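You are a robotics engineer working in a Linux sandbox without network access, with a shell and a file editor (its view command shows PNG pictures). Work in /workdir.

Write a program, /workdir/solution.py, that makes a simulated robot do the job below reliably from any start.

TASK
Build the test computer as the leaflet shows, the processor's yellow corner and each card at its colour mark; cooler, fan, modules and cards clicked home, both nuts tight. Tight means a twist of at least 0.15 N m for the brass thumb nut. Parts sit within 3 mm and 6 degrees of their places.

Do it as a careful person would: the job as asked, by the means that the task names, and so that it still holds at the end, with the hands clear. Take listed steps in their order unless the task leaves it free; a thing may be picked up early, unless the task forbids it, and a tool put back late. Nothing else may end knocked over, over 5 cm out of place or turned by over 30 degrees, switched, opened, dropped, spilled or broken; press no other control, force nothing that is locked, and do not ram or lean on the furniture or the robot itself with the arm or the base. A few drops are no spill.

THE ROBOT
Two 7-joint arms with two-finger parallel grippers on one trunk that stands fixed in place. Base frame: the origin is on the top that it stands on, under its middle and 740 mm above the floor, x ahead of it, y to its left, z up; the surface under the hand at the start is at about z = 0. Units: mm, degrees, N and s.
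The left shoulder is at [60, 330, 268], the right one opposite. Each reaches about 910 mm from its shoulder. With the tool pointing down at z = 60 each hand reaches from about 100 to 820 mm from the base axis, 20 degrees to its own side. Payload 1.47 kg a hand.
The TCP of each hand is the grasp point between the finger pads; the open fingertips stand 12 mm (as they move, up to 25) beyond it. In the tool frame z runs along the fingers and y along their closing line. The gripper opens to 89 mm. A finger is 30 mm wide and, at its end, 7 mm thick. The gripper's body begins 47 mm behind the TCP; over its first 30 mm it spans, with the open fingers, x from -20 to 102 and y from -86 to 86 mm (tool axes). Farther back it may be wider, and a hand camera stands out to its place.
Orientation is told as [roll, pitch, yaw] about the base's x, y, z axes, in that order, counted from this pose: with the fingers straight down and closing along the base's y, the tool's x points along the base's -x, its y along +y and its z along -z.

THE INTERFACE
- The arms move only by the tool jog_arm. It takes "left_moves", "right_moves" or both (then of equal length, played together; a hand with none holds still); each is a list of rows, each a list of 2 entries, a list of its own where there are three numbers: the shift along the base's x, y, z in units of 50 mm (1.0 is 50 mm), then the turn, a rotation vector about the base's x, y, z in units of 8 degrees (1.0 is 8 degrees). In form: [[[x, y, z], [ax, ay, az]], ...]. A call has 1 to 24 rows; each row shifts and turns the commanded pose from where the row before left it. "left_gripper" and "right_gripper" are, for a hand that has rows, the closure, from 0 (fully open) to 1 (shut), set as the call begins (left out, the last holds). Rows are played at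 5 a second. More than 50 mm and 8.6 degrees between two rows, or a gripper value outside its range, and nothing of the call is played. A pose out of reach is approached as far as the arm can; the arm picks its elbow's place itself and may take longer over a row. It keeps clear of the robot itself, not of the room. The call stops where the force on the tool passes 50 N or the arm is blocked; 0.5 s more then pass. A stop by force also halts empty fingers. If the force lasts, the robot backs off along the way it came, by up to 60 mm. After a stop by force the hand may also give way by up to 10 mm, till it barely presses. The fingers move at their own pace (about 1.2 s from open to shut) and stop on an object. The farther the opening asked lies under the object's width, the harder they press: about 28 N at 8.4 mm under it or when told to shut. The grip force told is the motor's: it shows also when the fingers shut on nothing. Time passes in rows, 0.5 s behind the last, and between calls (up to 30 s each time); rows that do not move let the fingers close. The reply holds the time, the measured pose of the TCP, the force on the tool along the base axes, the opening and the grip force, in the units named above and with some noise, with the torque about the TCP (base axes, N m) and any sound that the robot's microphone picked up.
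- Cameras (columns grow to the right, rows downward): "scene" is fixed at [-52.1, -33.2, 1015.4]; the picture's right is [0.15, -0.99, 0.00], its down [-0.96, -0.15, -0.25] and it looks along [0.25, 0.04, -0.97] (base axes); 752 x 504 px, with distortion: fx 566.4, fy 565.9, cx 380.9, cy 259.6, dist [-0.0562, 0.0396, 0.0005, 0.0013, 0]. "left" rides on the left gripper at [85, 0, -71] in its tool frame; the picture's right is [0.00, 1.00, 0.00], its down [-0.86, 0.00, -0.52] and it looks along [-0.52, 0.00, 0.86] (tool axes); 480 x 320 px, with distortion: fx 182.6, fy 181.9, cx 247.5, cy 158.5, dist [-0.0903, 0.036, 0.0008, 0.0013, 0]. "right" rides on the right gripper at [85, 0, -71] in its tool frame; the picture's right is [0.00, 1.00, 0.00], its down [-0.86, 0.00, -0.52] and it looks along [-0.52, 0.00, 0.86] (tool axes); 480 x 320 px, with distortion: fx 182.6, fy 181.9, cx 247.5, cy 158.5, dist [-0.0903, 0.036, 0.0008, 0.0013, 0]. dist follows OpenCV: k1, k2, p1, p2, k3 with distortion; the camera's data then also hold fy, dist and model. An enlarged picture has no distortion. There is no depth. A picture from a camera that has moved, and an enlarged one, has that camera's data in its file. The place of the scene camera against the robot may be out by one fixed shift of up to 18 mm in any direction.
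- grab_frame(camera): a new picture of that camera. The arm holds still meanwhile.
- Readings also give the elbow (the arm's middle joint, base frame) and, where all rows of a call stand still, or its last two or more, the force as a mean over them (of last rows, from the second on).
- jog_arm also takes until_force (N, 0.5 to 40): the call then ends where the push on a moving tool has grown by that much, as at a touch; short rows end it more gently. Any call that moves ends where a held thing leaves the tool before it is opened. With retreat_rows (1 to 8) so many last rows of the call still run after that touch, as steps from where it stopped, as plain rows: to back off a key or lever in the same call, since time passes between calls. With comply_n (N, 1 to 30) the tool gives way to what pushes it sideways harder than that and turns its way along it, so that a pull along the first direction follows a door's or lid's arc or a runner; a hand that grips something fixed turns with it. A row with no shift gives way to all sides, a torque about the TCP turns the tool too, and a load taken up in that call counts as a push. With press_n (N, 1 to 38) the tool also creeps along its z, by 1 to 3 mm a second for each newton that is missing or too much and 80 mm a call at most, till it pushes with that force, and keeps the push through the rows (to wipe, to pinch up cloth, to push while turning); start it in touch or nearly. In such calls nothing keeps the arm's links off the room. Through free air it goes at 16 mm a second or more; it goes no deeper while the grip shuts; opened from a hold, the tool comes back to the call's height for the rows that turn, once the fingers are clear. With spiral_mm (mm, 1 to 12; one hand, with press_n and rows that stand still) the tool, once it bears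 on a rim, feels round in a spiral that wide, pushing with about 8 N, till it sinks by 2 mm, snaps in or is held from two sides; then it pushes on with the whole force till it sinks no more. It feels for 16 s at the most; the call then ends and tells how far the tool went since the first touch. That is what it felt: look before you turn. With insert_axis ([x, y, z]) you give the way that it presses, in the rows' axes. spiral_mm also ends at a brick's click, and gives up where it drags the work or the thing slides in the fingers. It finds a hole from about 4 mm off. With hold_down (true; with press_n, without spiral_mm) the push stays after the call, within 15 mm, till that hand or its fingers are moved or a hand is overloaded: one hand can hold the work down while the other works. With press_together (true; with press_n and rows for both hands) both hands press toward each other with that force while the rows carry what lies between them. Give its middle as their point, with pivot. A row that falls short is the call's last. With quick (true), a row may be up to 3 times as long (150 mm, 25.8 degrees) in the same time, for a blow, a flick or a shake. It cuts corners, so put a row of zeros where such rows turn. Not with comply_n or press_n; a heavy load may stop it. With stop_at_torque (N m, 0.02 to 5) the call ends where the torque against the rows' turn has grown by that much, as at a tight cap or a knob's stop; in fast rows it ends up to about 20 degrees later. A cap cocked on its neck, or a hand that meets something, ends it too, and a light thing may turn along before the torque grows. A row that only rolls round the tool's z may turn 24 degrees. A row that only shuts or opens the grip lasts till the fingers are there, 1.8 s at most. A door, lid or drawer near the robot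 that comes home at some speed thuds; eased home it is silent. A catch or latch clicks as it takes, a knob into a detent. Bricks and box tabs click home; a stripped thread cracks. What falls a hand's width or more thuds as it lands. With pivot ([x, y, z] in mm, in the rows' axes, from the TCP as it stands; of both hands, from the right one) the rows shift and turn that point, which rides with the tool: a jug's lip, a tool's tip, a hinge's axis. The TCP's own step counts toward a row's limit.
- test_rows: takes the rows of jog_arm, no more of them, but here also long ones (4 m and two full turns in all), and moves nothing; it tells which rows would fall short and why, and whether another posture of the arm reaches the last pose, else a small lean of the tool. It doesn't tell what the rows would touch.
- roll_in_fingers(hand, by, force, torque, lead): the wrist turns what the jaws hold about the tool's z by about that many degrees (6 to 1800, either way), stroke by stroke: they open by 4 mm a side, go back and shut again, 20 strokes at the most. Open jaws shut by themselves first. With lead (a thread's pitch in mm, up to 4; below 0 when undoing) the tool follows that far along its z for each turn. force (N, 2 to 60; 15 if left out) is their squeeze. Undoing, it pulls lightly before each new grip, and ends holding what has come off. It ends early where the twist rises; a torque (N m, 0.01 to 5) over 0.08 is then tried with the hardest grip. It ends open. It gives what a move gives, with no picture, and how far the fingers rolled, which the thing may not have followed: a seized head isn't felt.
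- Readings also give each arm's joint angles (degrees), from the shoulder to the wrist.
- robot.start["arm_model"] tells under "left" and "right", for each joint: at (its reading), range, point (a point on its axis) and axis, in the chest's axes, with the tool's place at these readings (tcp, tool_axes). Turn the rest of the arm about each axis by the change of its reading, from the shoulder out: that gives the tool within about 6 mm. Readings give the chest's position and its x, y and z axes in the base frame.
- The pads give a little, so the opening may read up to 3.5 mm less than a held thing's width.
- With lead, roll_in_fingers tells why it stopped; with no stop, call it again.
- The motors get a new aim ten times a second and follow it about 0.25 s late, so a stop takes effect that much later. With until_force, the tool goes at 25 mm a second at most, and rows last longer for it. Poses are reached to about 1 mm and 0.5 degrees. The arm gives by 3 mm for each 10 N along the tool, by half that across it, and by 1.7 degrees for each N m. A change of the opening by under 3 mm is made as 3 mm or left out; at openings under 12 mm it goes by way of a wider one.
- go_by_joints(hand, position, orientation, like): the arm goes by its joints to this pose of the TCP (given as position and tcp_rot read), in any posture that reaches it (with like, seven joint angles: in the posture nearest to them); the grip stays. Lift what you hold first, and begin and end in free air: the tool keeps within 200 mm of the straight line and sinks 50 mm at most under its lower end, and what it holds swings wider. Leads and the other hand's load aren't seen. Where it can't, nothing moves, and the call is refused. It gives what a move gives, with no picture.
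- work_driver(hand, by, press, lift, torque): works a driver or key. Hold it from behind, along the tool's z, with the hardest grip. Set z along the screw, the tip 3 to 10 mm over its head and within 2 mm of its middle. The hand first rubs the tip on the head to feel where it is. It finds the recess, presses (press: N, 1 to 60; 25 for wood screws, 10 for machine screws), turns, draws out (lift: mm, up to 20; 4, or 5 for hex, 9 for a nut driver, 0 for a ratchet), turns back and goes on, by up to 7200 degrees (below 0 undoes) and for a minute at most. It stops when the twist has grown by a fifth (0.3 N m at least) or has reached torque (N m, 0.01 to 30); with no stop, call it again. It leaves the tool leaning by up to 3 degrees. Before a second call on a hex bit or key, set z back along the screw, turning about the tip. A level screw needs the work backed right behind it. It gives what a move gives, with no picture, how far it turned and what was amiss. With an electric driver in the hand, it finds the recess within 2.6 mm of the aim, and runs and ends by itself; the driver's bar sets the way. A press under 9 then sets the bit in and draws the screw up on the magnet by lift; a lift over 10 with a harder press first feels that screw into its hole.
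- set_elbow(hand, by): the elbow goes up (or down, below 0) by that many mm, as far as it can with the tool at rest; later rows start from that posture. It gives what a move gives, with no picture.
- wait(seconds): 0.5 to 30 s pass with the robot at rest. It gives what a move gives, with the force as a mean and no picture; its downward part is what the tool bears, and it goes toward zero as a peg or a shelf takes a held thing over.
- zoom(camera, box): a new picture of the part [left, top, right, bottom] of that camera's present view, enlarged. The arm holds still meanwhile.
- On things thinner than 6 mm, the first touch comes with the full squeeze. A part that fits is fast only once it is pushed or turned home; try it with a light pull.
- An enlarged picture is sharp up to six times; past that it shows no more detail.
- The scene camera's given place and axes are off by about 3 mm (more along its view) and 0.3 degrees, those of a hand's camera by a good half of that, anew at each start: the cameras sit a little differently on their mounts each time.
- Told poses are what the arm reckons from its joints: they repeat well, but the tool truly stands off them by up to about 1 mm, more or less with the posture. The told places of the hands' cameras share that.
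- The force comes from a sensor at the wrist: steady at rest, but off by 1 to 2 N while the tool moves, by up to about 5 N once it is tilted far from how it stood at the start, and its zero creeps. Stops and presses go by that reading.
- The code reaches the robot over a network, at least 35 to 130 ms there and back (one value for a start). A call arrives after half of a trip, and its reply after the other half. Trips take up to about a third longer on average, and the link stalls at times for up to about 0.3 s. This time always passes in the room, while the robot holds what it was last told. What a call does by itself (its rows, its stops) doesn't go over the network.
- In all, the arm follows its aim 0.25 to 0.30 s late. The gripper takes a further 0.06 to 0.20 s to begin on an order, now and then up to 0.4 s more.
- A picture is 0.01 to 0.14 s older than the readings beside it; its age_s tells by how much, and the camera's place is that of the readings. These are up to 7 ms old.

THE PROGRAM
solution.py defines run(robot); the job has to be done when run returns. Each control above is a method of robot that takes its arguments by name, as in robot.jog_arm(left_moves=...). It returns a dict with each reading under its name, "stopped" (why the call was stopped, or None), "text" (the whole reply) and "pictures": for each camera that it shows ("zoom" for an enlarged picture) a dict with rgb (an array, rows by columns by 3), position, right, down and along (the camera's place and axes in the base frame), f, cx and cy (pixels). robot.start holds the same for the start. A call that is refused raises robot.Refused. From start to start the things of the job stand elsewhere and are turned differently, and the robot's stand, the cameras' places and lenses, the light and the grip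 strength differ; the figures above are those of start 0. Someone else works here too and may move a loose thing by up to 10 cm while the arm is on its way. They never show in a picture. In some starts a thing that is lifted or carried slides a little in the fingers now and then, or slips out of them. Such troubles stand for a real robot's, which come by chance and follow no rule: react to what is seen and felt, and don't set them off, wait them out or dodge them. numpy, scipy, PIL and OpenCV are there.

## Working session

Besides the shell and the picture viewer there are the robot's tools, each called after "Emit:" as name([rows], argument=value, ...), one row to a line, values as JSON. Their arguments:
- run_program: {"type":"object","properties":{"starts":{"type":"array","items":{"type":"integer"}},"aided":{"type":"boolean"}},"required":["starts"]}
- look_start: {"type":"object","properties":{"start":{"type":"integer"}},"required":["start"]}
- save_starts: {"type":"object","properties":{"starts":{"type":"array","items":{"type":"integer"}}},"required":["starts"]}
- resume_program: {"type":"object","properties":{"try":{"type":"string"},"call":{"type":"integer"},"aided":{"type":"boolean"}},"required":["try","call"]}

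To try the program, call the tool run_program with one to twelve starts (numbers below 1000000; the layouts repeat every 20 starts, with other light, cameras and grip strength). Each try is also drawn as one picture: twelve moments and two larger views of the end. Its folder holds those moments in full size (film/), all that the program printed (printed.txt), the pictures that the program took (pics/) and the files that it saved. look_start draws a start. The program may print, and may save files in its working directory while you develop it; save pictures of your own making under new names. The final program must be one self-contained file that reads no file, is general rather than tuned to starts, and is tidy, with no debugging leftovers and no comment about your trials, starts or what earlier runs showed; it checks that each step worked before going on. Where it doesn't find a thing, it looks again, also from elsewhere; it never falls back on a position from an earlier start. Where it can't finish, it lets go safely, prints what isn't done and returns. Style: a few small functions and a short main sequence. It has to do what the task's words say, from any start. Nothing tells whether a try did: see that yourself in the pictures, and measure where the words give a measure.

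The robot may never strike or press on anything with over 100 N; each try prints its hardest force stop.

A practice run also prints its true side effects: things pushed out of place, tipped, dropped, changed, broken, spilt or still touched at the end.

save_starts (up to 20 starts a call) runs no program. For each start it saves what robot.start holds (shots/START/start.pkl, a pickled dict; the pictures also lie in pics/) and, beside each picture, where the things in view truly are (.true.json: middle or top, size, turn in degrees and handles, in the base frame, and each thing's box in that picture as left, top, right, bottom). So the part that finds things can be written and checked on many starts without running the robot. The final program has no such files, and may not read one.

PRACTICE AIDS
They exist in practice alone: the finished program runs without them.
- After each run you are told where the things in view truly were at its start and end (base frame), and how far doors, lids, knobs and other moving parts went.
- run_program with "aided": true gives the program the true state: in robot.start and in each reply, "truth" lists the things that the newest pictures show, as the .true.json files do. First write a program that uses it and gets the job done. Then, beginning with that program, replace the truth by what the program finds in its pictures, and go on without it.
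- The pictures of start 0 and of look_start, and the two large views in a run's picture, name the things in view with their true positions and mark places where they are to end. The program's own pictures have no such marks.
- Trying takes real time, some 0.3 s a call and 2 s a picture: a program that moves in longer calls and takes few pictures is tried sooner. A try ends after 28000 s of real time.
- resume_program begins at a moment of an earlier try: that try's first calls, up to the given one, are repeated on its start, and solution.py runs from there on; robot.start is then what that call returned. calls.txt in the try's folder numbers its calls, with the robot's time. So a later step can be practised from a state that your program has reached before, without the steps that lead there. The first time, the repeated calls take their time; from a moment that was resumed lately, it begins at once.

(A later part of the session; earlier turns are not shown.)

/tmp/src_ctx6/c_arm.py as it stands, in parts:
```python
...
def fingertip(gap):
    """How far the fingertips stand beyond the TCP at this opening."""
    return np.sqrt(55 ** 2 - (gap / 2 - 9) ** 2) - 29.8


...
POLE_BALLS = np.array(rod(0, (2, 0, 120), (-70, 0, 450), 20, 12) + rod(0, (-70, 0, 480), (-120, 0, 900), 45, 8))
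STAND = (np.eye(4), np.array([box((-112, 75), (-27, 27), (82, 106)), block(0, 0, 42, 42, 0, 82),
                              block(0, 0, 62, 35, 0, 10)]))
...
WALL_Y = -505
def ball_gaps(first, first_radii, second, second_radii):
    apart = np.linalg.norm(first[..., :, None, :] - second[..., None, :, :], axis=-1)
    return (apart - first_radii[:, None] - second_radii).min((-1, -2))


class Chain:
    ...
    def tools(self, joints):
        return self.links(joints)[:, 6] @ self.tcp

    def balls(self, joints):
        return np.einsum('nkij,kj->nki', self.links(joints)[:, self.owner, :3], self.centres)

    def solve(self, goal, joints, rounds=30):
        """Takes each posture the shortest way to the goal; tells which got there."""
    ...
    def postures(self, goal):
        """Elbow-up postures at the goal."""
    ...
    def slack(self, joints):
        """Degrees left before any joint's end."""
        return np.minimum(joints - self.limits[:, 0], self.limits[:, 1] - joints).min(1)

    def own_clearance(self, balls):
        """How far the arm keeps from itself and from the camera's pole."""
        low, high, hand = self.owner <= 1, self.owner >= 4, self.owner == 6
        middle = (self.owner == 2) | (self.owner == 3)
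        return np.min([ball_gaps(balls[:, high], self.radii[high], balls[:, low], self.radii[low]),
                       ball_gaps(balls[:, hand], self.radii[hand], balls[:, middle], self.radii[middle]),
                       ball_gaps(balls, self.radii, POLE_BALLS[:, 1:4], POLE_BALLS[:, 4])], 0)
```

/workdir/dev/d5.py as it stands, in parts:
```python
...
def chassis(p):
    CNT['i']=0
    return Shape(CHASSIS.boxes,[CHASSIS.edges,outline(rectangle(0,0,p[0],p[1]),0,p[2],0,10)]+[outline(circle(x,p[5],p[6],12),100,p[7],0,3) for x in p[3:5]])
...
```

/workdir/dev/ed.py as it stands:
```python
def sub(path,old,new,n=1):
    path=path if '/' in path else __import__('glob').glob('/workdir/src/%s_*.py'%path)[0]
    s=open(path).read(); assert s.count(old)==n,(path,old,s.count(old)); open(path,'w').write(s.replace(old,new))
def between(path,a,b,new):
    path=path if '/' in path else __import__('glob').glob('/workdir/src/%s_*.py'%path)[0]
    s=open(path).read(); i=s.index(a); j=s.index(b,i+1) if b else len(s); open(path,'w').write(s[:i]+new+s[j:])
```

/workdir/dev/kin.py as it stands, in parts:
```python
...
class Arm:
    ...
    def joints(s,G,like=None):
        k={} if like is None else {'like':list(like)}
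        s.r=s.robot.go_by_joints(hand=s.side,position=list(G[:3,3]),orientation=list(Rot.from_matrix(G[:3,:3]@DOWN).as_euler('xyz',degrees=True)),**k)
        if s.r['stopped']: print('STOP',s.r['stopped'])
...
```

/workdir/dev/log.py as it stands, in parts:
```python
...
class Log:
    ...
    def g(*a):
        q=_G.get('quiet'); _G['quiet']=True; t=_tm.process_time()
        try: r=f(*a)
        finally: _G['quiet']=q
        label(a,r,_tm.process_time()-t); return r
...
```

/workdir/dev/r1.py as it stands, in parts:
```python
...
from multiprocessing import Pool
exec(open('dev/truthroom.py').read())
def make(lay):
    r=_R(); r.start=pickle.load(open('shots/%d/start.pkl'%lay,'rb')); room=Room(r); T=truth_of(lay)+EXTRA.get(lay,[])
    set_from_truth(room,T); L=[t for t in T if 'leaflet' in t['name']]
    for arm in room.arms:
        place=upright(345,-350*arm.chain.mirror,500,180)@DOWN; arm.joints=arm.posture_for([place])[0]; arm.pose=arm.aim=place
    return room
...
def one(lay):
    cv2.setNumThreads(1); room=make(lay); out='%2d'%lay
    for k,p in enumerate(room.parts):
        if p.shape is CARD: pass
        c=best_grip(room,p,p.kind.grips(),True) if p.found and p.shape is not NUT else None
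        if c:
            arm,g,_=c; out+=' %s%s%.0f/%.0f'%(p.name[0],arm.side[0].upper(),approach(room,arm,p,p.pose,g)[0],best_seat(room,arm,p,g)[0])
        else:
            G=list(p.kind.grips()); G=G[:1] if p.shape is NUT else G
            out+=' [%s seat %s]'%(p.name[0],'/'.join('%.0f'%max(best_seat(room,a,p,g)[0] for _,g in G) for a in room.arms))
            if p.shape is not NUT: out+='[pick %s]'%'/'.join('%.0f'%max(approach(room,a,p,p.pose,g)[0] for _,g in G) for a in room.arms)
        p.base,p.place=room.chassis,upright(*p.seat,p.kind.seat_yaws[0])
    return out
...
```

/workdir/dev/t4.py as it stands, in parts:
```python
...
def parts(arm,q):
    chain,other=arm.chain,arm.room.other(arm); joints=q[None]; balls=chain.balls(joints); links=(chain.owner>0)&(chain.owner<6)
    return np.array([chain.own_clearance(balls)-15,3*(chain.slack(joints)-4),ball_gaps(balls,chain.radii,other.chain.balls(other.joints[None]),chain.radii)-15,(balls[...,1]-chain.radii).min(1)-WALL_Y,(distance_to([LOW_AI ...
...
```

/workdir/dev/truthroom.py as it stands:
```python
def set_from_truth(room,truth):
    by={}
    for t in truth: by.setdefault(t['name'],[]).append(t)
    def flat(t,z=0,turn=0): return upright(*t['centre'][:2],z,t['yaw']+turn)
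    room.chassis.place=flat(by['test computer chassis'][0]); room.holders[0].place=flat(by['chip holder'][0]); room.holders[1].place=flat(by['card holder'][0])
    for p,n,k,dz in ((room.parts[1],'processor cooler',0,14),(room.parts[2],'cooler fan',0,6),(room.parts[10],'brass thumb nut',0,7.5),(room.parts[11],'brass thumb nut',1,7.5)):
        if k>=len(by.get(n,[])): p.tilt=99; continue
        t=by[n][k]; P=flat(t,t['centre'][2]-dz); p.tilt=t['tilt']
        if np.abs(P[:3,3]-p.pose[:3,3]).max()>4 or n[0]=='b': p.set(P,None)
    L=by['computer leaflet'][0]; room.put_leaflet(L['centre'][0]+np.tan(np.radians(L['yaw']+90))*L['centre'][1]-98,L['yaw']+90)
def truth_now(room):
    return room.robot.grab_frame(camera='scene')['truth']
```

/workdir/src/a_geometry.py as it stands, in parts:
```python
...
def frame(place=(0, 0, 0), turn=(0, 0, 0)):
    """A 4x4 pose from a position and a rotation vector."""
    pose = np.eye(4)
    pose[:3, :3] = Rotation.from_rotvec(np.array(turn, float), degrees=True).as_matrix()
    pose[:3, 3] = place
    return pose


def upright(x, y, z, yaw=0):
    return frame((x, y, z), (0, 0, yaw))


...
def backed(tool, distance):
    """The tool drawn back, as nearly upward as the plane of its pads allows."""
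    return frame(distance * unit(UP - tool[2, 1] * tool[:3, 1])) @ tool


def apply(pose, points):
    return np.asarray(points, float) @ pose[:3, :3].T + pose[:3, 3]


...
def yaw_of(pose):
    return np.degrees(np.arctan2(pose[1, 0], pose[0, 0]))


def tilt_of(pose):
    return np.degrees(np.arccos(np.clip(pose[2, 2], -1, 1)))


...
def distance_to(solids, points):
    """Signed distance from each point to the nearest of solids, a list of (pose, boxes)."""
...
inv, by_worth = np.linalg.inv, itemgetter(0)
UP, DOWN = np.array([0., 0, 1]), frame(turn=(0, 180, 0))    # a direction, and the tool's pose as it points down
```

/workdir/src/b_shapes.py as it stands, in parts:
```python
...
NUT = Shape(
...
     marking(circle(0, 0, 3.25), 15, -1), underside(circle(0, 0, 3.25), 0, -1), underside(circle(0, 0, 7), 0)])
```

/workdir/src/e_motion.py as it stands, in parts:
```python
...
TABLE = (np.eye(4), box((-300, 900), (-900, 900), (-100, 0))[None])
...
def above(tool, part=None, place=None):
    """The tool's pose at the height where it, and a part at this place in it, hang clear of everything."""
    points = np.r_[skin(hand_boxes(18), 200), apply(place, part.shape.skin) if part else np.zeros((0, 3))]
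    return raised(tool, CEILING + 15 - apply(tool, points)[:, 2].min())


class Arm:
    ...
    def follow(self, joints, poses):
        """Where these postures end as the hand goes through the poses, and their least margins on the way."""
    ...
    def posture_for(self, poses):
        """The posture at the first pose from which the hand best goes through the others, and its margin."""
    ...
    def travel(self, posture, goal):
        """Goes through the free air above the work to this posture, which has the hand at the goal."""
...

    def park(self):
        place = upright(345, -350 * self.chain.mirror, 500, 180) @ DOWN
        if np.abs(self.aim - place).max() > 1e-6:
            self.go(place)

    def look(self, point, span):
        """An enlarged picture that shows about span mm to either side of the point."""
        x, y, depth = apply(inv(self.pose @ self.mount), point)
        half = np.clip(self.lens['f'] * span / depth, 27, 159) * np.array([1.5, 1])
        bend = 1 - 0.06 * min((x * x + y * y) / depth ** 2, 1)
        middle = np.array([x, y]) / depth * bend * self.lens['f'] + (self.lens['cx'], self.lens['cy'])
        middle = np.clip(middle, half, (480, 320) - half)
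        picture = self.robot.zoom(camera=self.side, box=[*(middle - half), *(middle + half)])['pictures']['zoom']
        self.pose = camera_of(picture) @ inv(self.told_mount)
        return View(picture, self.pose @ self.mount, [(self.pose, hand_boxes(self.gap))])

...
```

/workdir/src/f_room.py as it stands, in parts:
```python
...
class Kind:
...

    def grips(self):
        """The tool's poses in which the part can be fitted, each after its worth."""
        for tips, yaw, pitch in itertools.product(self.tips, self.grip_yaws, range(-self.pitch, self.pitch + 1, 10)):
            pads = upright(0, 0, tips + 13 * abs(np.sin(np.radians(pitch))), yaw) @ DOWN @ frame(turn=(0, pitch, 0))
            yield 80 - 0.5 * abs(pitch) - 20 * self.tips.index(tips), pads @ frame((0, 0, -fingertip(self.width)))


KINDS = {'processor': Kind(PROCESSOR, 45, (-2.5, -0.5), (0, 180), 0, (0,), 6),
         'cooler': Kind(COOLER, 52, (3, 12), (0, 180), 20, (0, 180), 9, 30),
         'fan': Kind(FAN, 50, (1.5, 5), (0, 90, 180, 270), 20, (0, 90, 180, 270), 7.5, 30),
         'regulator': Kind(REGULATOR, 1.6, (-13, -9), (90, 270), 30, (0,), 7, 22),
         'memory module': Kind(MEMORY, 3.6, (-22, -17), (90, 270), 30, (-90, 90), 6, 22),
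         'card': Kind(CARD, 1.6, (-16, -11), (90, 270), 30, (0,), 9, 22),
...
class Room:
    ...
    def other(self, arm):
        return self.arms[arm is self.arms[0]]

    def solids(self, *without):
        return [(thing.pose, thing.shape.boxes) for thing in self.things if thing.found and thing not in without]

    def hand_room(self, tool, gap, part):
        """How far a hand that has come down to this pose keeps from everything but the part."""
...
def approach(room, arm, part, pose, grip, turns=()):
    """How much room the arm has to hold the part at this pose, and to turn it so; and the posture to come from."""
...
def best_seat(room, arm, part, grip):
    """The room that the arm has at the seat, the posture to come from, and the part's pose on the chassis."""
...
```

```bash
cd /workdir && python3 - <<'E'
import sys; sys.path.insert(0,'dev')
from ed import *
sub('dev/truthroom.py',"    def flat(t","""    if 'card holder' not in by:
        b=by['clamp bar'][0]; P=upright(*b['centre'][:2],0,b['yaw'])@inv(upright(70,-3,0,90)); by['card holder']=[dict(centre=P[:3,3],yaw=yaw_of(P))]
    if 'chip holder' not in by:
        b=by['processor'][0]; P=upright(*b['centre'][:2],0,b['yaw'])@inv(upright(-60,-10,0,0)); by['chip holder']=[dict(centre=P[:3,3],yaw=yaw_of(P))]
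    def flat(t""")
E
time timeout 570 python3 dev/r1.py $(seq 8 19)
```

```text
 8 pL28/15 cR30/30 fR32/35 rR34/35 mR21/21 [m seat -11/21][pick 18/-21] cL29/35 cL33/35 cL32/35 cR35/35 [n seat 35/35] [n seat 35/35]
 9 pR29/15 cR24/28 fR25/35 rR-3/35 mR33/33 mL20/19 cL35/35 cL35/35 cL35/35 cL26/24 [n seat -109/-14] [n seat 18/34]
10 pR30/15 cR26/34 fR28/35 rR30/35 mR27/35 mL35/19 cL35/35 cL35/35 cL35/35 cL33/35 [n seat 35/35] [n seat 35/35]
11 pR30/15 cR25/33 fR27/35 rR35/35 mR22/35 mL20/19 cL22/35 cL25/35 cL31/35 cL35/35 [n seat 35/35] [n seat 35/35]
12 pR30/15 cR25/34 fR35/35 rR28/35 mR22/29 mR35/5 cL35/27 cL26/35 cL33/35 cL26/35 [n seat 35/32] [n seat 35/35]
13 pR29/15 cR32/35 fR26/35 rR25/35 mR24/35 mL20/19 cL24/33 cL31/33 cL27/35 cL35/35 [n seat -5/-3] [n seat 35/35]
14 pR30/15 cR27/35 fR35/35 rR28/35 mL34/32 mL18/19 cL35/35 cL35/35 cL35/35 cL35/35 [n seat 35/35] [n seat 35/35]
15 pR30/15 cR25/35 fR27/35 rR35/35 mL33/35 mL35/19 cL33/35 cL34/35 cL35/35 cL35/35 [n seat 35/35] [n seat 35/35]
16 pR30/15 cR25/35 fR27/35 rR35/35 mR22/35 mL20/19 cL26/35 cL28/35 cL34/35 cL35/35 [n seat 35/35] [n seat 35/35]
17 pR19/15 cR34/33 fR27/35 rR35/15 mL26/35 mR31/19 cL25/35 cL21/35 cL21/35 cR35/35 [n seat 35/35] [n seat 35/35]
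18 pR30/15 cR25/30 fR27/35 rR35/35 mL35/35 mL34/20 cL35/35 cL35/35 cL35/35 cL34/35 [n seat 35/35] [n seat 35/35]
19 pR30/15 cR26/29 fR33/35 rR30/35 mL32/35 mL35/19 cL34/35 cL32/35 cL34/35 cL35/35 [n seat 35/35] [n seat 35/35]
real	0m39.367s
user	1m13.683s
sys	0m1.005s
```

```bash
cd /workdir && cat > dev/r2.py <<'E'
from r1 import *
def why(arm,joints):
    chain=arm.chain; balls=chain.balls(joints[None]); links=(chain.owner>0)&(chain.owner<6); other=arm.room.other(arm)
    S=[TABLE,STAND,arm.room.leaflet]+arm.room.solids()[:1]
    ob=other.chain.balls(other.joints[None])[0]; D=np.linalg.norm(balls[0][:,None]-ob,axis=2)-chain.radii[:,None]-chain.radii; i,j=np.unravel_index(D.argmin(),D.shape)
    pole=ball_gaps(balls,chain.radii,POLE_BALLS[:,1:4],POLE_BALLS[:,4])[0]-15
    d=dict(own=chain.own_clearance(balls)[0]-15,pole=pole,slack=3*(chain.slack(joints[None])[0]-4),wall=(balls[...,1]-chain.radii).min()-WALL_Y,sol=(distance_to(S,balls[:,links])-chain.radii[links]).min()-10,bent=2*min(joints[3]-35,joints[5]-15))
    d['other%d-%d'%(chain.owner[i],chain.owner[j])]=D.min()-15
    return ' '.join('%s %.0f'%kv for kv in d.items() if kv[1]<15)
def seat_why(room,arm,p,grip):
    R=[]
    for yaw in p.kind.seat_yaws:
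        pose=room.chassis.pose@upright(*p.seat,yaw); turns=(-60,-120) if p.shape is NUT else (); tool=pose@grip
        way=[above(backed(tool,50),p,inv(grip)),backed(tool,50),tool]+[pose@upright(0,0,0,t)@grip for t in turns]
        j,m=arm.posture_for(way); R.append((min(m,5+10*room.hand_room(tool,p.kind.width+10,p)),m,yaw,j,way))
    return max(R,key=lambda r:r[0])
def tell(room,arm,r):
    mm,m,yaw,j,way=r; print(' ',arm.side,'min %.0f arm %.0f'%(mm,m),'yaw',yaw,way[2][:3,3].round(),way[2][:3,2].round(2))
    if j is None: return
    for w in way:
        j=arm.chain.solve(w,j[None])[0][0]; print('     ',j.round(),why(arm,j))
if __name__=='__main__':
  for a in sys.argv[1:]:
    lay,k=map(int,a.split(':')); room=make(lay); print('layout',lay,'part',k)
    for p in room.parts[:k]: p.base,p.place=room.chassis,upright(*p.seat,p.kind.seat_yaws[0])
    p=room.parts[k]; G=[g for _,g in p.kind.grips()]; G=G[:1] if p.shape is NUT else G
    for arm in room.arms: tell(room,arm,max((seat_why(room,arm,p,g) for g in G),key=lambda r:r[0]))
E
python3 dev/r2.py 1:10 9:10 13:10 6:5
```

```text
layout 1 part 10
  right min -52 arm -52 yaw 120 [102. 201. 132.] [-0.  0. -1.]
      [  23.   43.   78.  105.  -45.   71. -187.] slack -47 other6-1 -46
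      [  23.   42.   79.  104.  -44.   73. -187.] slack -49 other6-1 -47
      [  25.   45.   75.  107.  -48.   67. -185.] slack -43 other5-1 -51
      [  29.   37.   66.  108.  -38.   61. -131.] other5-1 -51
      [ 37.  29.  56. 109. -29.  57. -77.] other5-1 -52
  left min -16 arm -16 yaw 240 [102. 201. 132.] [-0. -0. -1.]
      [ 63. -84.   7. 176.   7.  88. 126.] own 8 slack 3
      [ 63. -83.   7. 174.   7.  90. 126.] own 6 slack 10
      [ 65. -87.   8. 182.   8.  85. 126.] own 12 slack -16
      [ 77. -87.  -7. 183.  -7.  84.  80.] own 3 slack -17
      [ 90. -90. -21. 182. -21.  88.  33.] own 13 slack -14
layout 9 part 10
  right min -109 arm -109 yaw 90 [ 152. -193.  132.] [-0. -0. -1.]
      [ 45. -73.  10. 173.  10.  79.  45.] slack 11 wall -108
      [ 45. -72.  10. 171.   9.  81.  45.] wall -107
      [ 46. -72.  12. 179.  12.  73.  46.] slack -6 wall -108
      [ 34. -75.  25. 178.  25.  77.  94.] slack -4 wall -63
      [ 22. -82.  37. 177.  37.  85. 143.] own -8 slack 0 wall -6
  left min -14 arm -14 yaw 120 [ 152. -193.  132.] [-0. -0. -1.]
      [ 82.  15.  -2. 108.   1.  57. 111.] other6-1 -4
      [ 82.  14.  -2. 107.   0.  59. 111.] other6-1 -5
      [ 82.  18.  -2. 111.   1.  52. 111.] other5-1 -9
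      [ 74.  18.   6. 111.  -2.  52.  53.] other6-1 -14
      [ 67.  18.  14. 111.  -6.  52.  -5.] other6-1 -13
layout 13 part 10
  right min -5 arm -5 yaw 210 [176. 211. 132.] [-0. -0. -1.]
      [110.  23. -37. 102.  16.  60.  63.] other6-1 1
      [110.  22. -37. 101.  15.  62.  64.] other6-1 0
      [109.  26. -36. 105.  18.  55.  62.] other5-1 4
      [117.  29. -46. 104.  25.  57. 117.] other4-1 3
      [125.  35. -56. 103.  33.  60. 172.] own 8 pole 8 slack -4 other4-1 -5
  left min -3 arm -3 yaw 180 [176. 211. 132.] [-0.  0. -1.]
      [-12. -96.  42. 169.  43. 104. -31.] own -2
      [-14. -95.  40. 167.  41. 105. -31.] own -3
      [ -8. -99.  50. 174.  51. 102. -29.] own -1 slack 9
      [  3. -88.  44. 176.  44.  91. -80.] own 6 slack 4
      [  15.  -79.   34.  177.   34.   82. -129.] own 14 slack -1
layout 6 part 5
  right min -6 arm 8 yaw 90 [121.  15.  59.] [ 0.01 -0.5  -0.87]
      [ 83.   5.  -0. 118.  -4.  87.  -7.] 
      [ 83.  11.  -0. 124.  -4.  75.  -6.] 
      [ 83.  17.  -0. 125.  -4.  68.  -6.] other5-1 8
  left min -39 arm 14 yaw -90 [121. -10.  54.] [-0.01  0.5  -0.87]
      [ 82.   4.  -0. 119.  -3.  86.  -6.] 
      [ 82.  11.  -0. 125.  -4.  74.  -5.] 
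      [ 82.  17.  -0. 127.  -4.  67.  -5.] other5-1 14
```

```bash
cd /workdir && cat > dev/r3.py <<'E'
from r2 import *
rooms={l:make(l) for l in (1,9,13,6,8,4)}
for l,k in ((1,10),(9,10),(13,10),(6,5),(8,5),(4,3)):
    r=rooms[l]; r.k=k
    for p in r.parts[:k]: p.base,p.place=r.chassis,upright(*p.seat,p.kind.seat_yaws[0])
for j1 in (0,30,50,70,90,110):
    out=''
    for l,r in rooms.items():
        for arm in r.arms:
            J=np.array([[j1,-25,-j1*.8,95,-j1*.3,110,10.]])
            for _ in range(12): J[0,0]=j1; J,ok=arm.chain.solve(arm.pose,J)
            arm.joints=J[0]
        p=r.parts[r.k]; G=[g for _,g in p.kind.grips()]; G=G[:1] if p.shape is NUT else G[:14]
        out+=' L%d %s'%(l,'/'.join('%.0f'%max(best_seat(r,a,p,g)[0] for g in G) for a in r.arms))
    print(r.arms[0].joints.round(),r.arms[1].joints.round(),why(r.arms[0],r.arms[0].joints),out)
E
python3 dev/r3.py
```

```text
[  0. -26.  -2.  96.  -1. 111.  -3.] [  0. -26.  -2.  96.  -1. 111.  -3.]   L1 -48/-16 L9 -109/-9 L13 -3/-3 L6 -28/-28 L8 -11/20 L4 0/10
[ 30. -29. -19.  96. -10. 112.   9.] [ 30. -29. -19.  96. -10. 112.   9.] wall -27  L1 -28/-16 L9 -109/19 L13 18/-3 L6 -28/-28 L8 -11/20 L4 0/10
[ 50. -34. -29.  95. -17. 115.  18.] [ 50. -34. -29.  95. -17. 115.  18.] wall -76  L1 -1/-16 L9 -109/27 L13 18/-4 L6 -28/-28 L8 -11/20 L4 0/10
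[ 70. -41. -34.  94. -25. 119.  30.] [ 70. -41. -34.  94. -25. 119.  30.] wall -122  L1 3/-17 L9 -109/27 L13 18/-6 L6 -28/-28 L8 -11/20 L4 0/10
[ 90. -51. -35.  92. -34. 128.  43.] [ 90. -51. -35.  92. -34. 128.  43.] wall -149  L1 3/-17 L9 -109/27 L13 18/-6 L6 -28/-28 L8 -11/20 L4 0/10
[110. -61. -31.  89. -43. 139.  58.] [110. -61. -31.  89. -43. 139.  58.] wall -136  L1 3/-17 L9 -109/27 L13 18/-6 L6 -28/-28 L8 -11/20 L4 0/10
```

```bash
cd /workdir && cat > dev/r3.py <<'E'
from r2 import *
for J in ([20,-27,-13,96,-7,111,5],[80,-8,-80,95,-8,87,0]):
  for l,k in ((1,10),(9,10),(9,11),(1,11)):
    r=make(l)
    for p in r.parts[:k]: p.base,p.place=r.chassis,upright(*p.seat,p.kind.seat_yaws[0])
    for arm in r.arms: arm.joints=np.array(J,float)
    if l==1 and k==10: print(r.arms[0].chain.tools(r.arms[0].joints[None])[0,:3,2:].T.round(2),why(r.arms[0],r.arms[0].joints))
    p=r.parts[k]; g=next(p.kind.grips())[1]; arm=r.arms[l==9]; print(l,k,end='')
    x=seat_why(r,arm,p,g)
    if J[0]==80 and l==1 and k==10: tell(r,arm,x)
    else: print(' ',x[0])
E
python3 dev/r3.py
```

```text
[[  -0.01   -0.01   -1.  ]
 [ 348.53 -343.06  495.38]] wall 1
1 10  -37.998239232004906
9 10  13.983026607078386
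9 11  35.0
1 11  35.0
[[  -0.01   -0.     -1.  ]
 [ 525.66 -377.02  366.94]] wall 0
1 10  right min 3 arm 3 yaw 240 [102. 201. 132.] [-0. -0. -1.]
      [ 84.  15.   2. 108.  -1.  57.  24.] other6-0 7
      [ 84.  14.   2. 107.  -1.  59.  24.] other6-0 5
      [ 84.  18.   2. 110.  -1.  52.  24.] other6-0 12
      [ 91.  18.  -6. 110.   2.  52.  82.] other6-0 3
      [ 98.  18. -14. 110.   6.  52. 140.] 
9 10  26.712812477718757
9 11  35.0
1 11  35.0
```

```bash
cd /workdir && python3 - <<'E'
import sys; sys.path.insert(0,'dev')
from ed import *
between('e','    def park(self):','    def look(self','''    def park(self):
        """Goes high over its side of the table, with the shoulder turned as far out of the way as the room allows."""
        place = upright(345, -350 * self.chain.mirror, 500, 180) @ DOWN
        if np.abs(self.aim - place).max() > 1e-6:
            joints, margins = self.follow(self.chain.postures(place), [place])
            self.travel(joints[(10 * np.minimum(margins, 0) - np.abs(joints[:, 0] - 65)).argmax()], place)

''')
between('f','    def grips(self):','KINDS =','''    def grips(self):
        """The tool's poses in which the part can be fitted, each after its worth."""
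        pitches, asides = range(-self.pitch, self.pitch + 1, 10), (0, -15, 15) if self.is_board else (0,)
        for tips, yaw, pitch, aside in itertools.product(self.tips, self.grip_yaws, pitches, asides):
            pads = upright(0, aside, tips + 13 * abs(np.sin(np.radians(pitch))), yaw) @ DOWN @ frame(turn=(0, pitch, 0))
            worth = 80 - 0.5 * abs(pitch) - 20 * self.tips.index(tips) - abs(aside)
            yield worth, pads @ frame((0, 0, -fingertip(self.width)))


''')
sub('f',"(-22, -17), (90, 270), 30","(-22, -17), (90, 270), 40")
sub('dev/r1.py',"arm.joints=arm.posture_for([place])[0];","J,M=arm.follow(arm.chain.postures(place),[place]); arm.joints=J[(10*np.minimum(M,0)-np.abs(J[:,0]-65)).argmax()];")
sub('dev/r1.py',"out+=' %s%s%.0f/%.0f'%(p.name[0],arm.side[0].upper(),approach(room,arm,p,p.pose,g)[0],best_seat(room,arm,p,g)[0])","a,b=approach(room,arm,p,p.pose,g)[0],best_seat(room,arm,p,g)[0]; t=tilt_of(g@DOWN); y=apply(g,(0,0,24.6))[1]\n            if min(a,b)<14 or t>25 or abs(y)>5: out+=' %d%s%s%.0f/%.0f(p%.0f y%.0f)'%(k,p.name[0],arm.side[0].upper(),a,b,t,y)")
E
time timeout 570 python3 dev/r1.py | sed 's/\[n seat 35.35\]//g'
```

```text
 0 3rL30/13(p10 y0) 4mR26/33(p30 y-0) 5mR15/20(p30 y-0)  
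 1 6cL17/9(p0 y-0) 7cL4/17(p0 y-0) 8cL22/9(p10 y-0) [n seat 3/-16] [n seat 35/26]
 2  
 3  
 4 3rR24/0(p10 y-0)  
 5  
 6 5mR7/10(p40 y-0)  
 7  
 8 4mR21/21(p30 y-0) 5mL-3/19(p20 y-0)  
 9 3rR-3/35(p0 y-0) 4mR33/33(p30 y-0) [n seat -109/9] [n seat 18/34]
10  
11  
12 [n seat 35/31] 
13 [n seat 18/-6] 
14  
15  
16  
17 3rR29/26(p0 y-15)  
18  
19  
real	1m16.576s
user	2m26.511s
sys	0m2.417s
```

View /workdir/runs/043_start40/film.png

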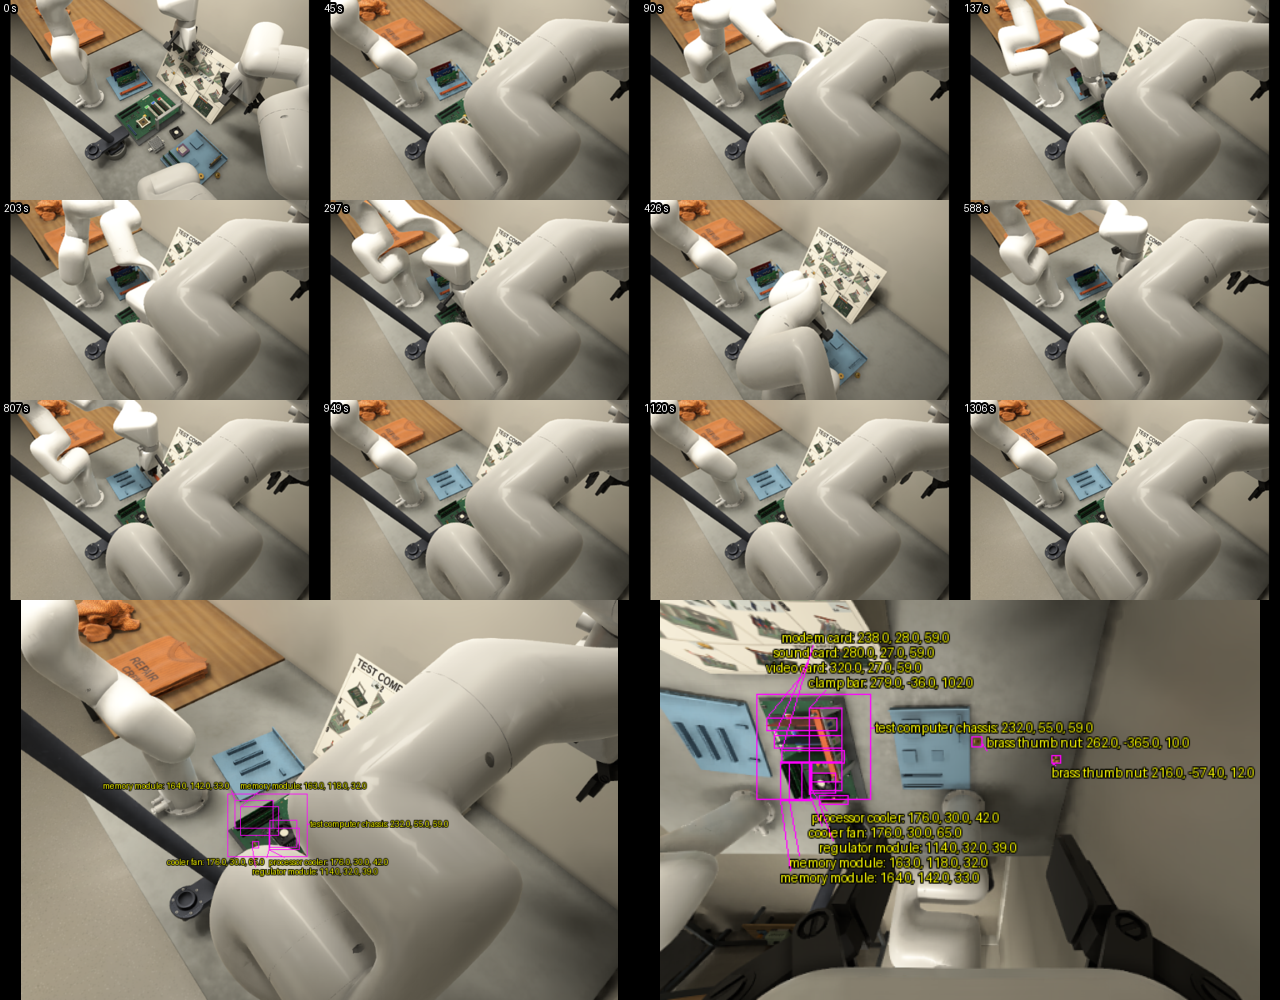

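```bash
cd /workdir && wc -l src/* && cat src/a_* src/b_*
```

```text
  109 src/a_geometry.py
  158 src/b_shapes.py
  132 src/c_arm.py
  220 src/d_vision.py
  234 src/e_motion.py
  143 src/f_room.py
  279 src/g_finding.py
  135 src/h_taking.py
  199 src/i_fitting.py
   64 src/j_main.py
 1673 total
"""Builds the test computer in the leaflet's order. Lengths are in mm, angles in degrees."""
import itertools
from collections import namedtuple
from dataclasses import dataclass
from operator import itemgetter

import cv2
import numpy as np
from scipy.linalg import eigh
from scipy.ndimage import gaussian_filter, gaussian_filter1d
from scipy.spatial.transform import Rotation


class Trouble(Exception):
    """A step did not work."""


# ---------------------------------------------------------------- geometry

def frame(place=(0, 0, 0), turn=(0, 0, 0)):
    """A 4x4 pose from a position and a rotation vector."""
    pose = np.eye(4)
    pose[:3, :3] = Rotation.from_rotvec(np.array(turn, float), degrees=True).as_matrix()
    pose[:3, 3] = place
    return pose


def upright(x, y, z, yaw=0):
    return frame((x, y, z), (0, 0, yaw))


def raised(pose, height):
    return frame((0, 0, height)) @ pose


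def backed(tool, distance):
    """The tool drawn back, as nearly upward as the plane of its pads allows."""
    return frame(distance * unit(UP - tool[2, 1] * tool[:3, 1])) @ tool


def apply(pose, points):
    return np.asarray(points, float) @ pose[:3, :3].T + pose[:3, 3]


def turn_between(start, end):
    return Rotation.from_matrix(end[:3, :3] @ start[:3, :3].T).as_rotvec(degrees=True)


def yaw_of(pose):
    return np.degrees(np.arctan2(pose[1, 0], pose[0, 0]))


def tilt_of(pose):
    return np.degrees(np.arccos(np.clip(pose[2, 2], -1, 1)))


def unit(vectors):
    return vectors / np.maximum(np.linalg.norm(vectors, axis=-1, keepdims=True), 1e-9)


def box(x, y, z):
    """A box from its three spans, as a row of middle and half sizes."""
    spans = np.array([x, y, z], float)
    return np.r_[spans.mean(1), np.abs(spans[:, 1] - spans[:, 0]) / 2]


def skin(boxes, step):
    """Points spread over the faces of boxes."""
    points = []
    for row in boxes:
        axes = [np.linspace(-1, 1, int(np.ceil(2 * half / step)) + 1) for half in row[3:]]
        grid = np.stack(np.meshgrid(*axes), -1).reshape(-1, 3)
        points.append(row[:3] + row[3:] * grid[np.abs(grid).max(1) == 1])
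    return np.concatenate(points)


def distance_to(solids, points):
    """Signed distance from each point to the nearest of solids, a list of (pose, boxes)."""
    nearest = np.full(points.shape[:-1], 1e3)
    for pose, boxes in solids:
        out = np.abs(apply(inv(pose), points)[..., None, :] - boxes[:, :3]) - boxes[:, 3:]
        distance = np.linalg.norm(np.maximum(out, 0), axis=-1) + np.minimum(out.max(-1), 0)
        nearest = np.minimum(nearest, distance.min(-1))
    return nearest


def near(solids, point, reach):
    """Those boxes of the solids that come within reach of the point."""
    kept = [(pose, boxes[(np.abs(apply(inv(pose), point) - boxes[:, :3]) - boxes[:, 3:]).max(1) < reach])
            for pose, boxes in solids]
    return [solid for solid in kept if len(solid[1])]


def hidden_by(solids, eye, points):
    """Which points the solids hide from an eye."""
    hidden = np.zeros(len(points), bool)
    for pose, boxes in solids:
        origin = apply(inv(pose), eye) - boxes[:, :3]
        ray = (points - eye) @ pose[:3, :3]
        ray = np.where(np.abs(ray) < 1e-9, 1e-9, ray)[:, None]
        half = np.maximum(boxes[:, 3:] - 0.3, 0.05)
        ends = np.stack([(-half - origin) / ray, (half - origin) / ray])
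        enter, leave = ends.min(0).max(-1), ends.max(0).min(-1)
        hidden |= ((enter < leave) & (enter < 1) & (enter > 0)).any(1)
    return hidden


inv, by_worth = np.linalg.inv, itemgetter(0)
UP, DOWN = np.array([0., 0, 1]), frame(turn=(0, 180, 0))    # a direction, and the tool's pose as it points down


# ---------------------------------------------------------------- shapes

NO_FACE = np.zeros(3)


def edge(start, end, faces=(UP, NO_FACE), sign=0, pitch=3):
    """Samples of an edge: point, direction, the faces to its left and right, and +1 if the left one is brighter.

    An edge counts where just one of its two faces is turned to the camera, so one with a single face is a marking.
    """
    start, end = np.array(start, float), np.array(end, float)
    count = max(round(np.linalg.norm(end - start) / pitch), 2)
    return np.array([[*point, *unit(end - start), *faces[0], *faces[1], sign]
                     for point in np.linspace(start, end, count + 2)[1:-1]])


def rectangle(x, y, half_x, half_y):
    return np.array([(-1, -1), (1, -1), (1, 1), (-1, 1)]) * (half_x, half_y) + (x, y)


def circle(x, y, radius, sides=12):
    angles = np.arange(sides) * 2 * np.pi / sides
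    return np.c_[np.cos(angles), np.sin(angles)] * radius * (1 + 4.4 / sides ** 2) + (x, y)


def marking(corners, z, sign, pitch=3):
    """The border of a flat patch that is brighter (+1) or darker (-1) than what is round it."""
    return np.concatenate([edge((*a, z), (*b, z), sign=sign, pitch=pitch)
                           for a, b in zip(corners, np.roll(corners, -1, 0))])


def brows(corners, z, pitch=3):
    """The edges where the top of an upright prism meets its visible, darker sides."""
    return np.concatenate([edge((*a, z), (*b, z), (np.cross(unit(np.r_[b - a, 0]), UP), NO_FACE), 1, pitch)
                           for a, b in zip(corners, np.roll(corners, -1, 0))])


def outline(corners, low, high, sign=0, pitch=3, foot=True, top=True):
    """The silhouette of an upright prism: that of its top, and that of its sides and foot."""
    following = np.roll(corners, -1, 0)
    sides = np.cross(unit(np.c_[following - corners, np.zeros(len(corners))]), UP)
    edges = []
    for k, (a, b) in enumerate(zip(corners, following)):
        if top:
            edges.append(edge((*a, high), (*b, high), (UP, sides[k]), sign, pitch))
        if foot:
            edges.append(edge((*a, low), (*b, low), (sides[k], -UP), sign, pitch))
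            edges.append(edge((*a, low), (*a, high), (sides[k - 1], sides[k]), sign, pitch))
    return np.concatenate(edges)


def turned(edges, pose):
    return np.c_[apply(pose, edges[:, :3]), (edges[:, 3:12].reshape(-1, 3) @ pose[:3, :3].T).reshape(-1, 9), edges[:, 12]]


def underside(corners, z, sign=0):
    """A marking that shows from below."""
    return turned(marking(corners[::-1] * (1, -1), -z, sign), frame(turn=(180, 0, 0)))


def block(x, y, half_x, half_y, low, high):
    return box((x - half_x, x + half_x), (y - half_y, y + half_y), (low, high))


class Shape:
    def __init__(self, boxes, edges):
        self.boxes, self.edges = np.array(boxes), np.concatenate(edges)
        self.skin = skin(self.boxes, 8)
        self.hull = np.r_[self.skin, self.edges[:, :3]]
        self.middle = (self.skin.min(0) + self.skin.max(0)) / 2
        self.radius = np.linalg.norm(self.skin - self.middle, axis=1).max()
        self.span = max(self.radius, 33)    # a closer picture shows more than the shape knows of


SOCKET, REGULATOR_SLOT = (55.8, 25.25), (121.95, 25.25)
MEMORY_SLOTS = (69.85, -61.9), (69.85, -85.95)
CARD_SLOTS = (-95.4, 15.25), (-54.72, 15.25), (-14.05, 15.25)
CARD_SEATS = [(x, 20.75, 90.5) for x, _ in CARD_SLOTS]
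POSTS = (20.3, 25.25), (91.3, 25.25)
STUDS = (-120.6, 90.7), (23.5, 90.7)
MARKS = [rectangle(x, -39.85, 11.15, 8.13) for x, _ in CARD_SLOTS]

CHASSIS = Shape(
    [block(0, 0, 142, 105, 0, 8), block(0, -10, 138, 90, 8, 15), block(*SOCKET, 22.9, 22.9, 15, 24),
     block(*REGULATOR_SLOT, 4.3, 33.7, 15, 24.2), block(-48.5, 91.2, 79.4, 6.9, 90, 96.7)]
    + [block(*slot, 55.75, 4.2, 15, 23.1) for slot in MEMORY_SLOTS]
    + [block(x, 15.25, 4.65, 44, 15, 29) for x in np.linspace(-95.4, -14.05, 5)]
    + [block(*post, 5.5, 5.5, 15, 28.2) for post in POSTS]
    + [block(*np.add(SOCKET, 24.7 * side), *26.5 - 24.7 * abs(side), 15, 27) for side in np.r_[np.eye(2), -np.eye(2)]]
    + [block(*stud, half, half, 8, top) for stud in STUDS for half, top in ((7, 98.5), (2.2, 118))],
    [marking(mark, 14.92, 1, 4) for mark in MARKS]
    + [marking(rectangle(-45.3, -91.8, 22.1, 3.6), 14.92, 1, 5),
       marking(np.array([(19.8, -10.7), (36.2, -10.7), (19.8, 5.7)]), 14.92, 1),
       marking(rectangle(*SOCKET, 18.05, 18.05), 24, -1, 4),
       outline(rectangle(-92.5, -69.9, 13.45, 13.45), 15, 16.3, 0, 6, False),
       outline(rectangle(0, -10, 138, 90), 8, 15, 0, 12, False), outline(rectangle(0, 0, 142, 105), 0, 7.7, 0, 12),
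       outline(rectangle(*REGULATOR_SLOT, 4.3, 33.7), 15, 24.25, 0, 4, False),
       outline(rectangle(-48.5, 91.2, 79.4, 6.9), 90, 96.7, 0, 6, False)]
    + [outline(rectangle(*slot, 55.75, 4.17), 15, 23.1, 0, 5, False) for slot in MEMORY_SLOTS]
    + [outline(rectangle(*slot, 4.65, 44.05), 15, 29, 1, 5, False) for slot in CARD_SLOTS])
STUD = Shape([block(0, 0, 2, 2, -20, 0)],
             [outline(circle(0, 0, 2.95), -11, -2, 0, 1.5, top=False), marking(circle(0, 0, 2, 10), 0, 0)])


def tray(depth, rests):
    """A holder with its back wall and its rests, each given by middle, half sizes and height."""
    rests = [(0, depth - 2.7, 95, 1.7, 28)] + rests
    return Shape([block(0, 0, 95, depth, 0, 10)] + [block(*rest[:4], 10, rest[4]) for rest in rests],
                 [outline(rectangle(0, 0, 95, depth), 0, 10, 0, 6), outline(rectangle(*rests[0][:4]), 10, 28, 0, 8, False)]
                 + [brows(rectangle(*rest[:4]), rest[4], 5) for rest in rests])


CHIP_HOLDER = tray(110, [(-60, -10, 17, 17, 20), (-45, 62, 22, 22, 21), (12, -10, 15, 15, 14), (70, 58, 3.9, 34, 17.5),
                         (-35, -66, 55.5, 3.9, 16), (-35, -98, 55.5, 3.9, 16)])
CARD_HOLDER = tray(100, [(x, -14, 4.8, 44.4, 21.6) for x in (-75, -30, 15)] + [(70, y, 13, 4, 19) for y in (-48, 42)])

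PROCESSOR = Shape(
    [block(0, 0, 22.5, 22.5, 0, 2.6), block(0, 0, 13.7, 13.7, 2.6, 4.6)],
    [outline(np.array([(-22.5, -15.6), (-15.6, -22.5), (22.5, -22.5), (22.5, 22.5), (-22.5, 22.5)]), 0, 2.6, 0, 3, False),
     underside(rectangle(0, 0, 22.5, 22.5), 0),
     marking(rectangle(0, 0, 13.7, 13.7), 4.6, 1, 2.5), edge((-6.4, -22.5, 2.6), (-22.5, -6.4, 2.6), sign=1, pitch=1.5)])
COOLER = Shape(
    [block(0, 0, 25.8, 26, 0, 5), block(0, 0, 40.5, 5.75, 0, 3.4)] + [block(x, 0, 0.78, 26, 5, 30) for x in range(-25, 26, 5)]
    + [block(x, 0, 2.4, 2.4, -9, 7.6) for x in (-35.5, 35.5)]
    + [block(*pin, 1, 1, 30, 37) for pin in rectangle(0, 0, 20, 20)],
    [edge((x + 0.78 * k, -26 * k, 30), (x + 0.78 * k, 26 * k, 30), sign=1, pitch=12)
     for x in range(-25, 26, 5) for k in (-1, 1)]
    + [outline(rectangle(0, 0, 25.8, 26), 0, 30, 0, 4), outline(rectangle(0, 0, 40.5, 5.75), 0, 3.4, 0, 2)]
    + [outline(circle(x, 0, 3.5, 8), 3.4, 7.6, 0, 3, False) for x in (-35.5, 35.5)])
FAN = Shape(
    [block(0, 0, 25, 25, 0, 12)],
    [outline(np.array([(-22, -25), (22, -25), (25, -22), (25, 22), (22, 25), (-22, 25), (-25, 22), (-25, -22)]),
             0, 12, -1), marking(circle(0, 0, 9.55, 20), 12.2, 1)])


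def board(half, height, tongue, foot, boxes, edges=()):
    """A circuit board that runs along y and hangs from its top edge, with a tongue between two y."""
    first, last = tongue
    corners = np.array([(half, 0), (-half, 0), (-half, -height), (first, -height), (first, -foot), (last, -foot),
                        (last, -height), (half, -height)])
    return Shape([block(0, 0, 0.8, half, -height, 0), box((-0.8, 0.8), tongue, (-foot, -height)), *boxes],
                 [turned(outline(corners, -0.8, 0.8, 0, 2), frame(turn=np.full(3, 120 / 3 ** 0.5))), *edges])


REGULATOR = board(33, 37, (-30, 30), 42, [block(-4.5, 0, 4, 30, -34, -17)])
MEMORY = board(54, 26, (-52, 52), 31, [block(0, 0, 1.8, 50, -24, -12)])
CARD = board(60, 62, (-45.5, 34.5), 70,
             [block(5, 0, 4, 58, -60, -20), block(6.7, 60.7, 9, 0.5, -62, 6.5), block(6.7, 66.3, 9, 6, 5.5, 6.5)],
             [marking(rectangle(6.7, 66.3, 9, 6), 6.5, 0, 2)])
BAR = Shape(
    [block(0, 0, 81, 7, 0, 8)],
    [outline(rectangle(0, 0, 81, 7), 0, 8, 0, 4)] + [marking(circle(x, 0, 3.75, 10), 8, 0) for x in (-72, 72)])
NUT = Shape(
    [block(0, 0, 10.4, 6, 5, 15), block(0, 0, 6, 10.4, 5, 15), block(0, 0, 4.9, 4.9, 0, 5)],
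    [outline(circle(0, 0, 11.7, 24), 5.6, 14.6), outline(circle(0, 0, 7), 0, 4, top=False),
     marking(circle(0, 0, 3.25), 15, -1), underside(circle(0, 0, 3.25), 0, -1), underside(circle(0, 0, 7), 0)])
```

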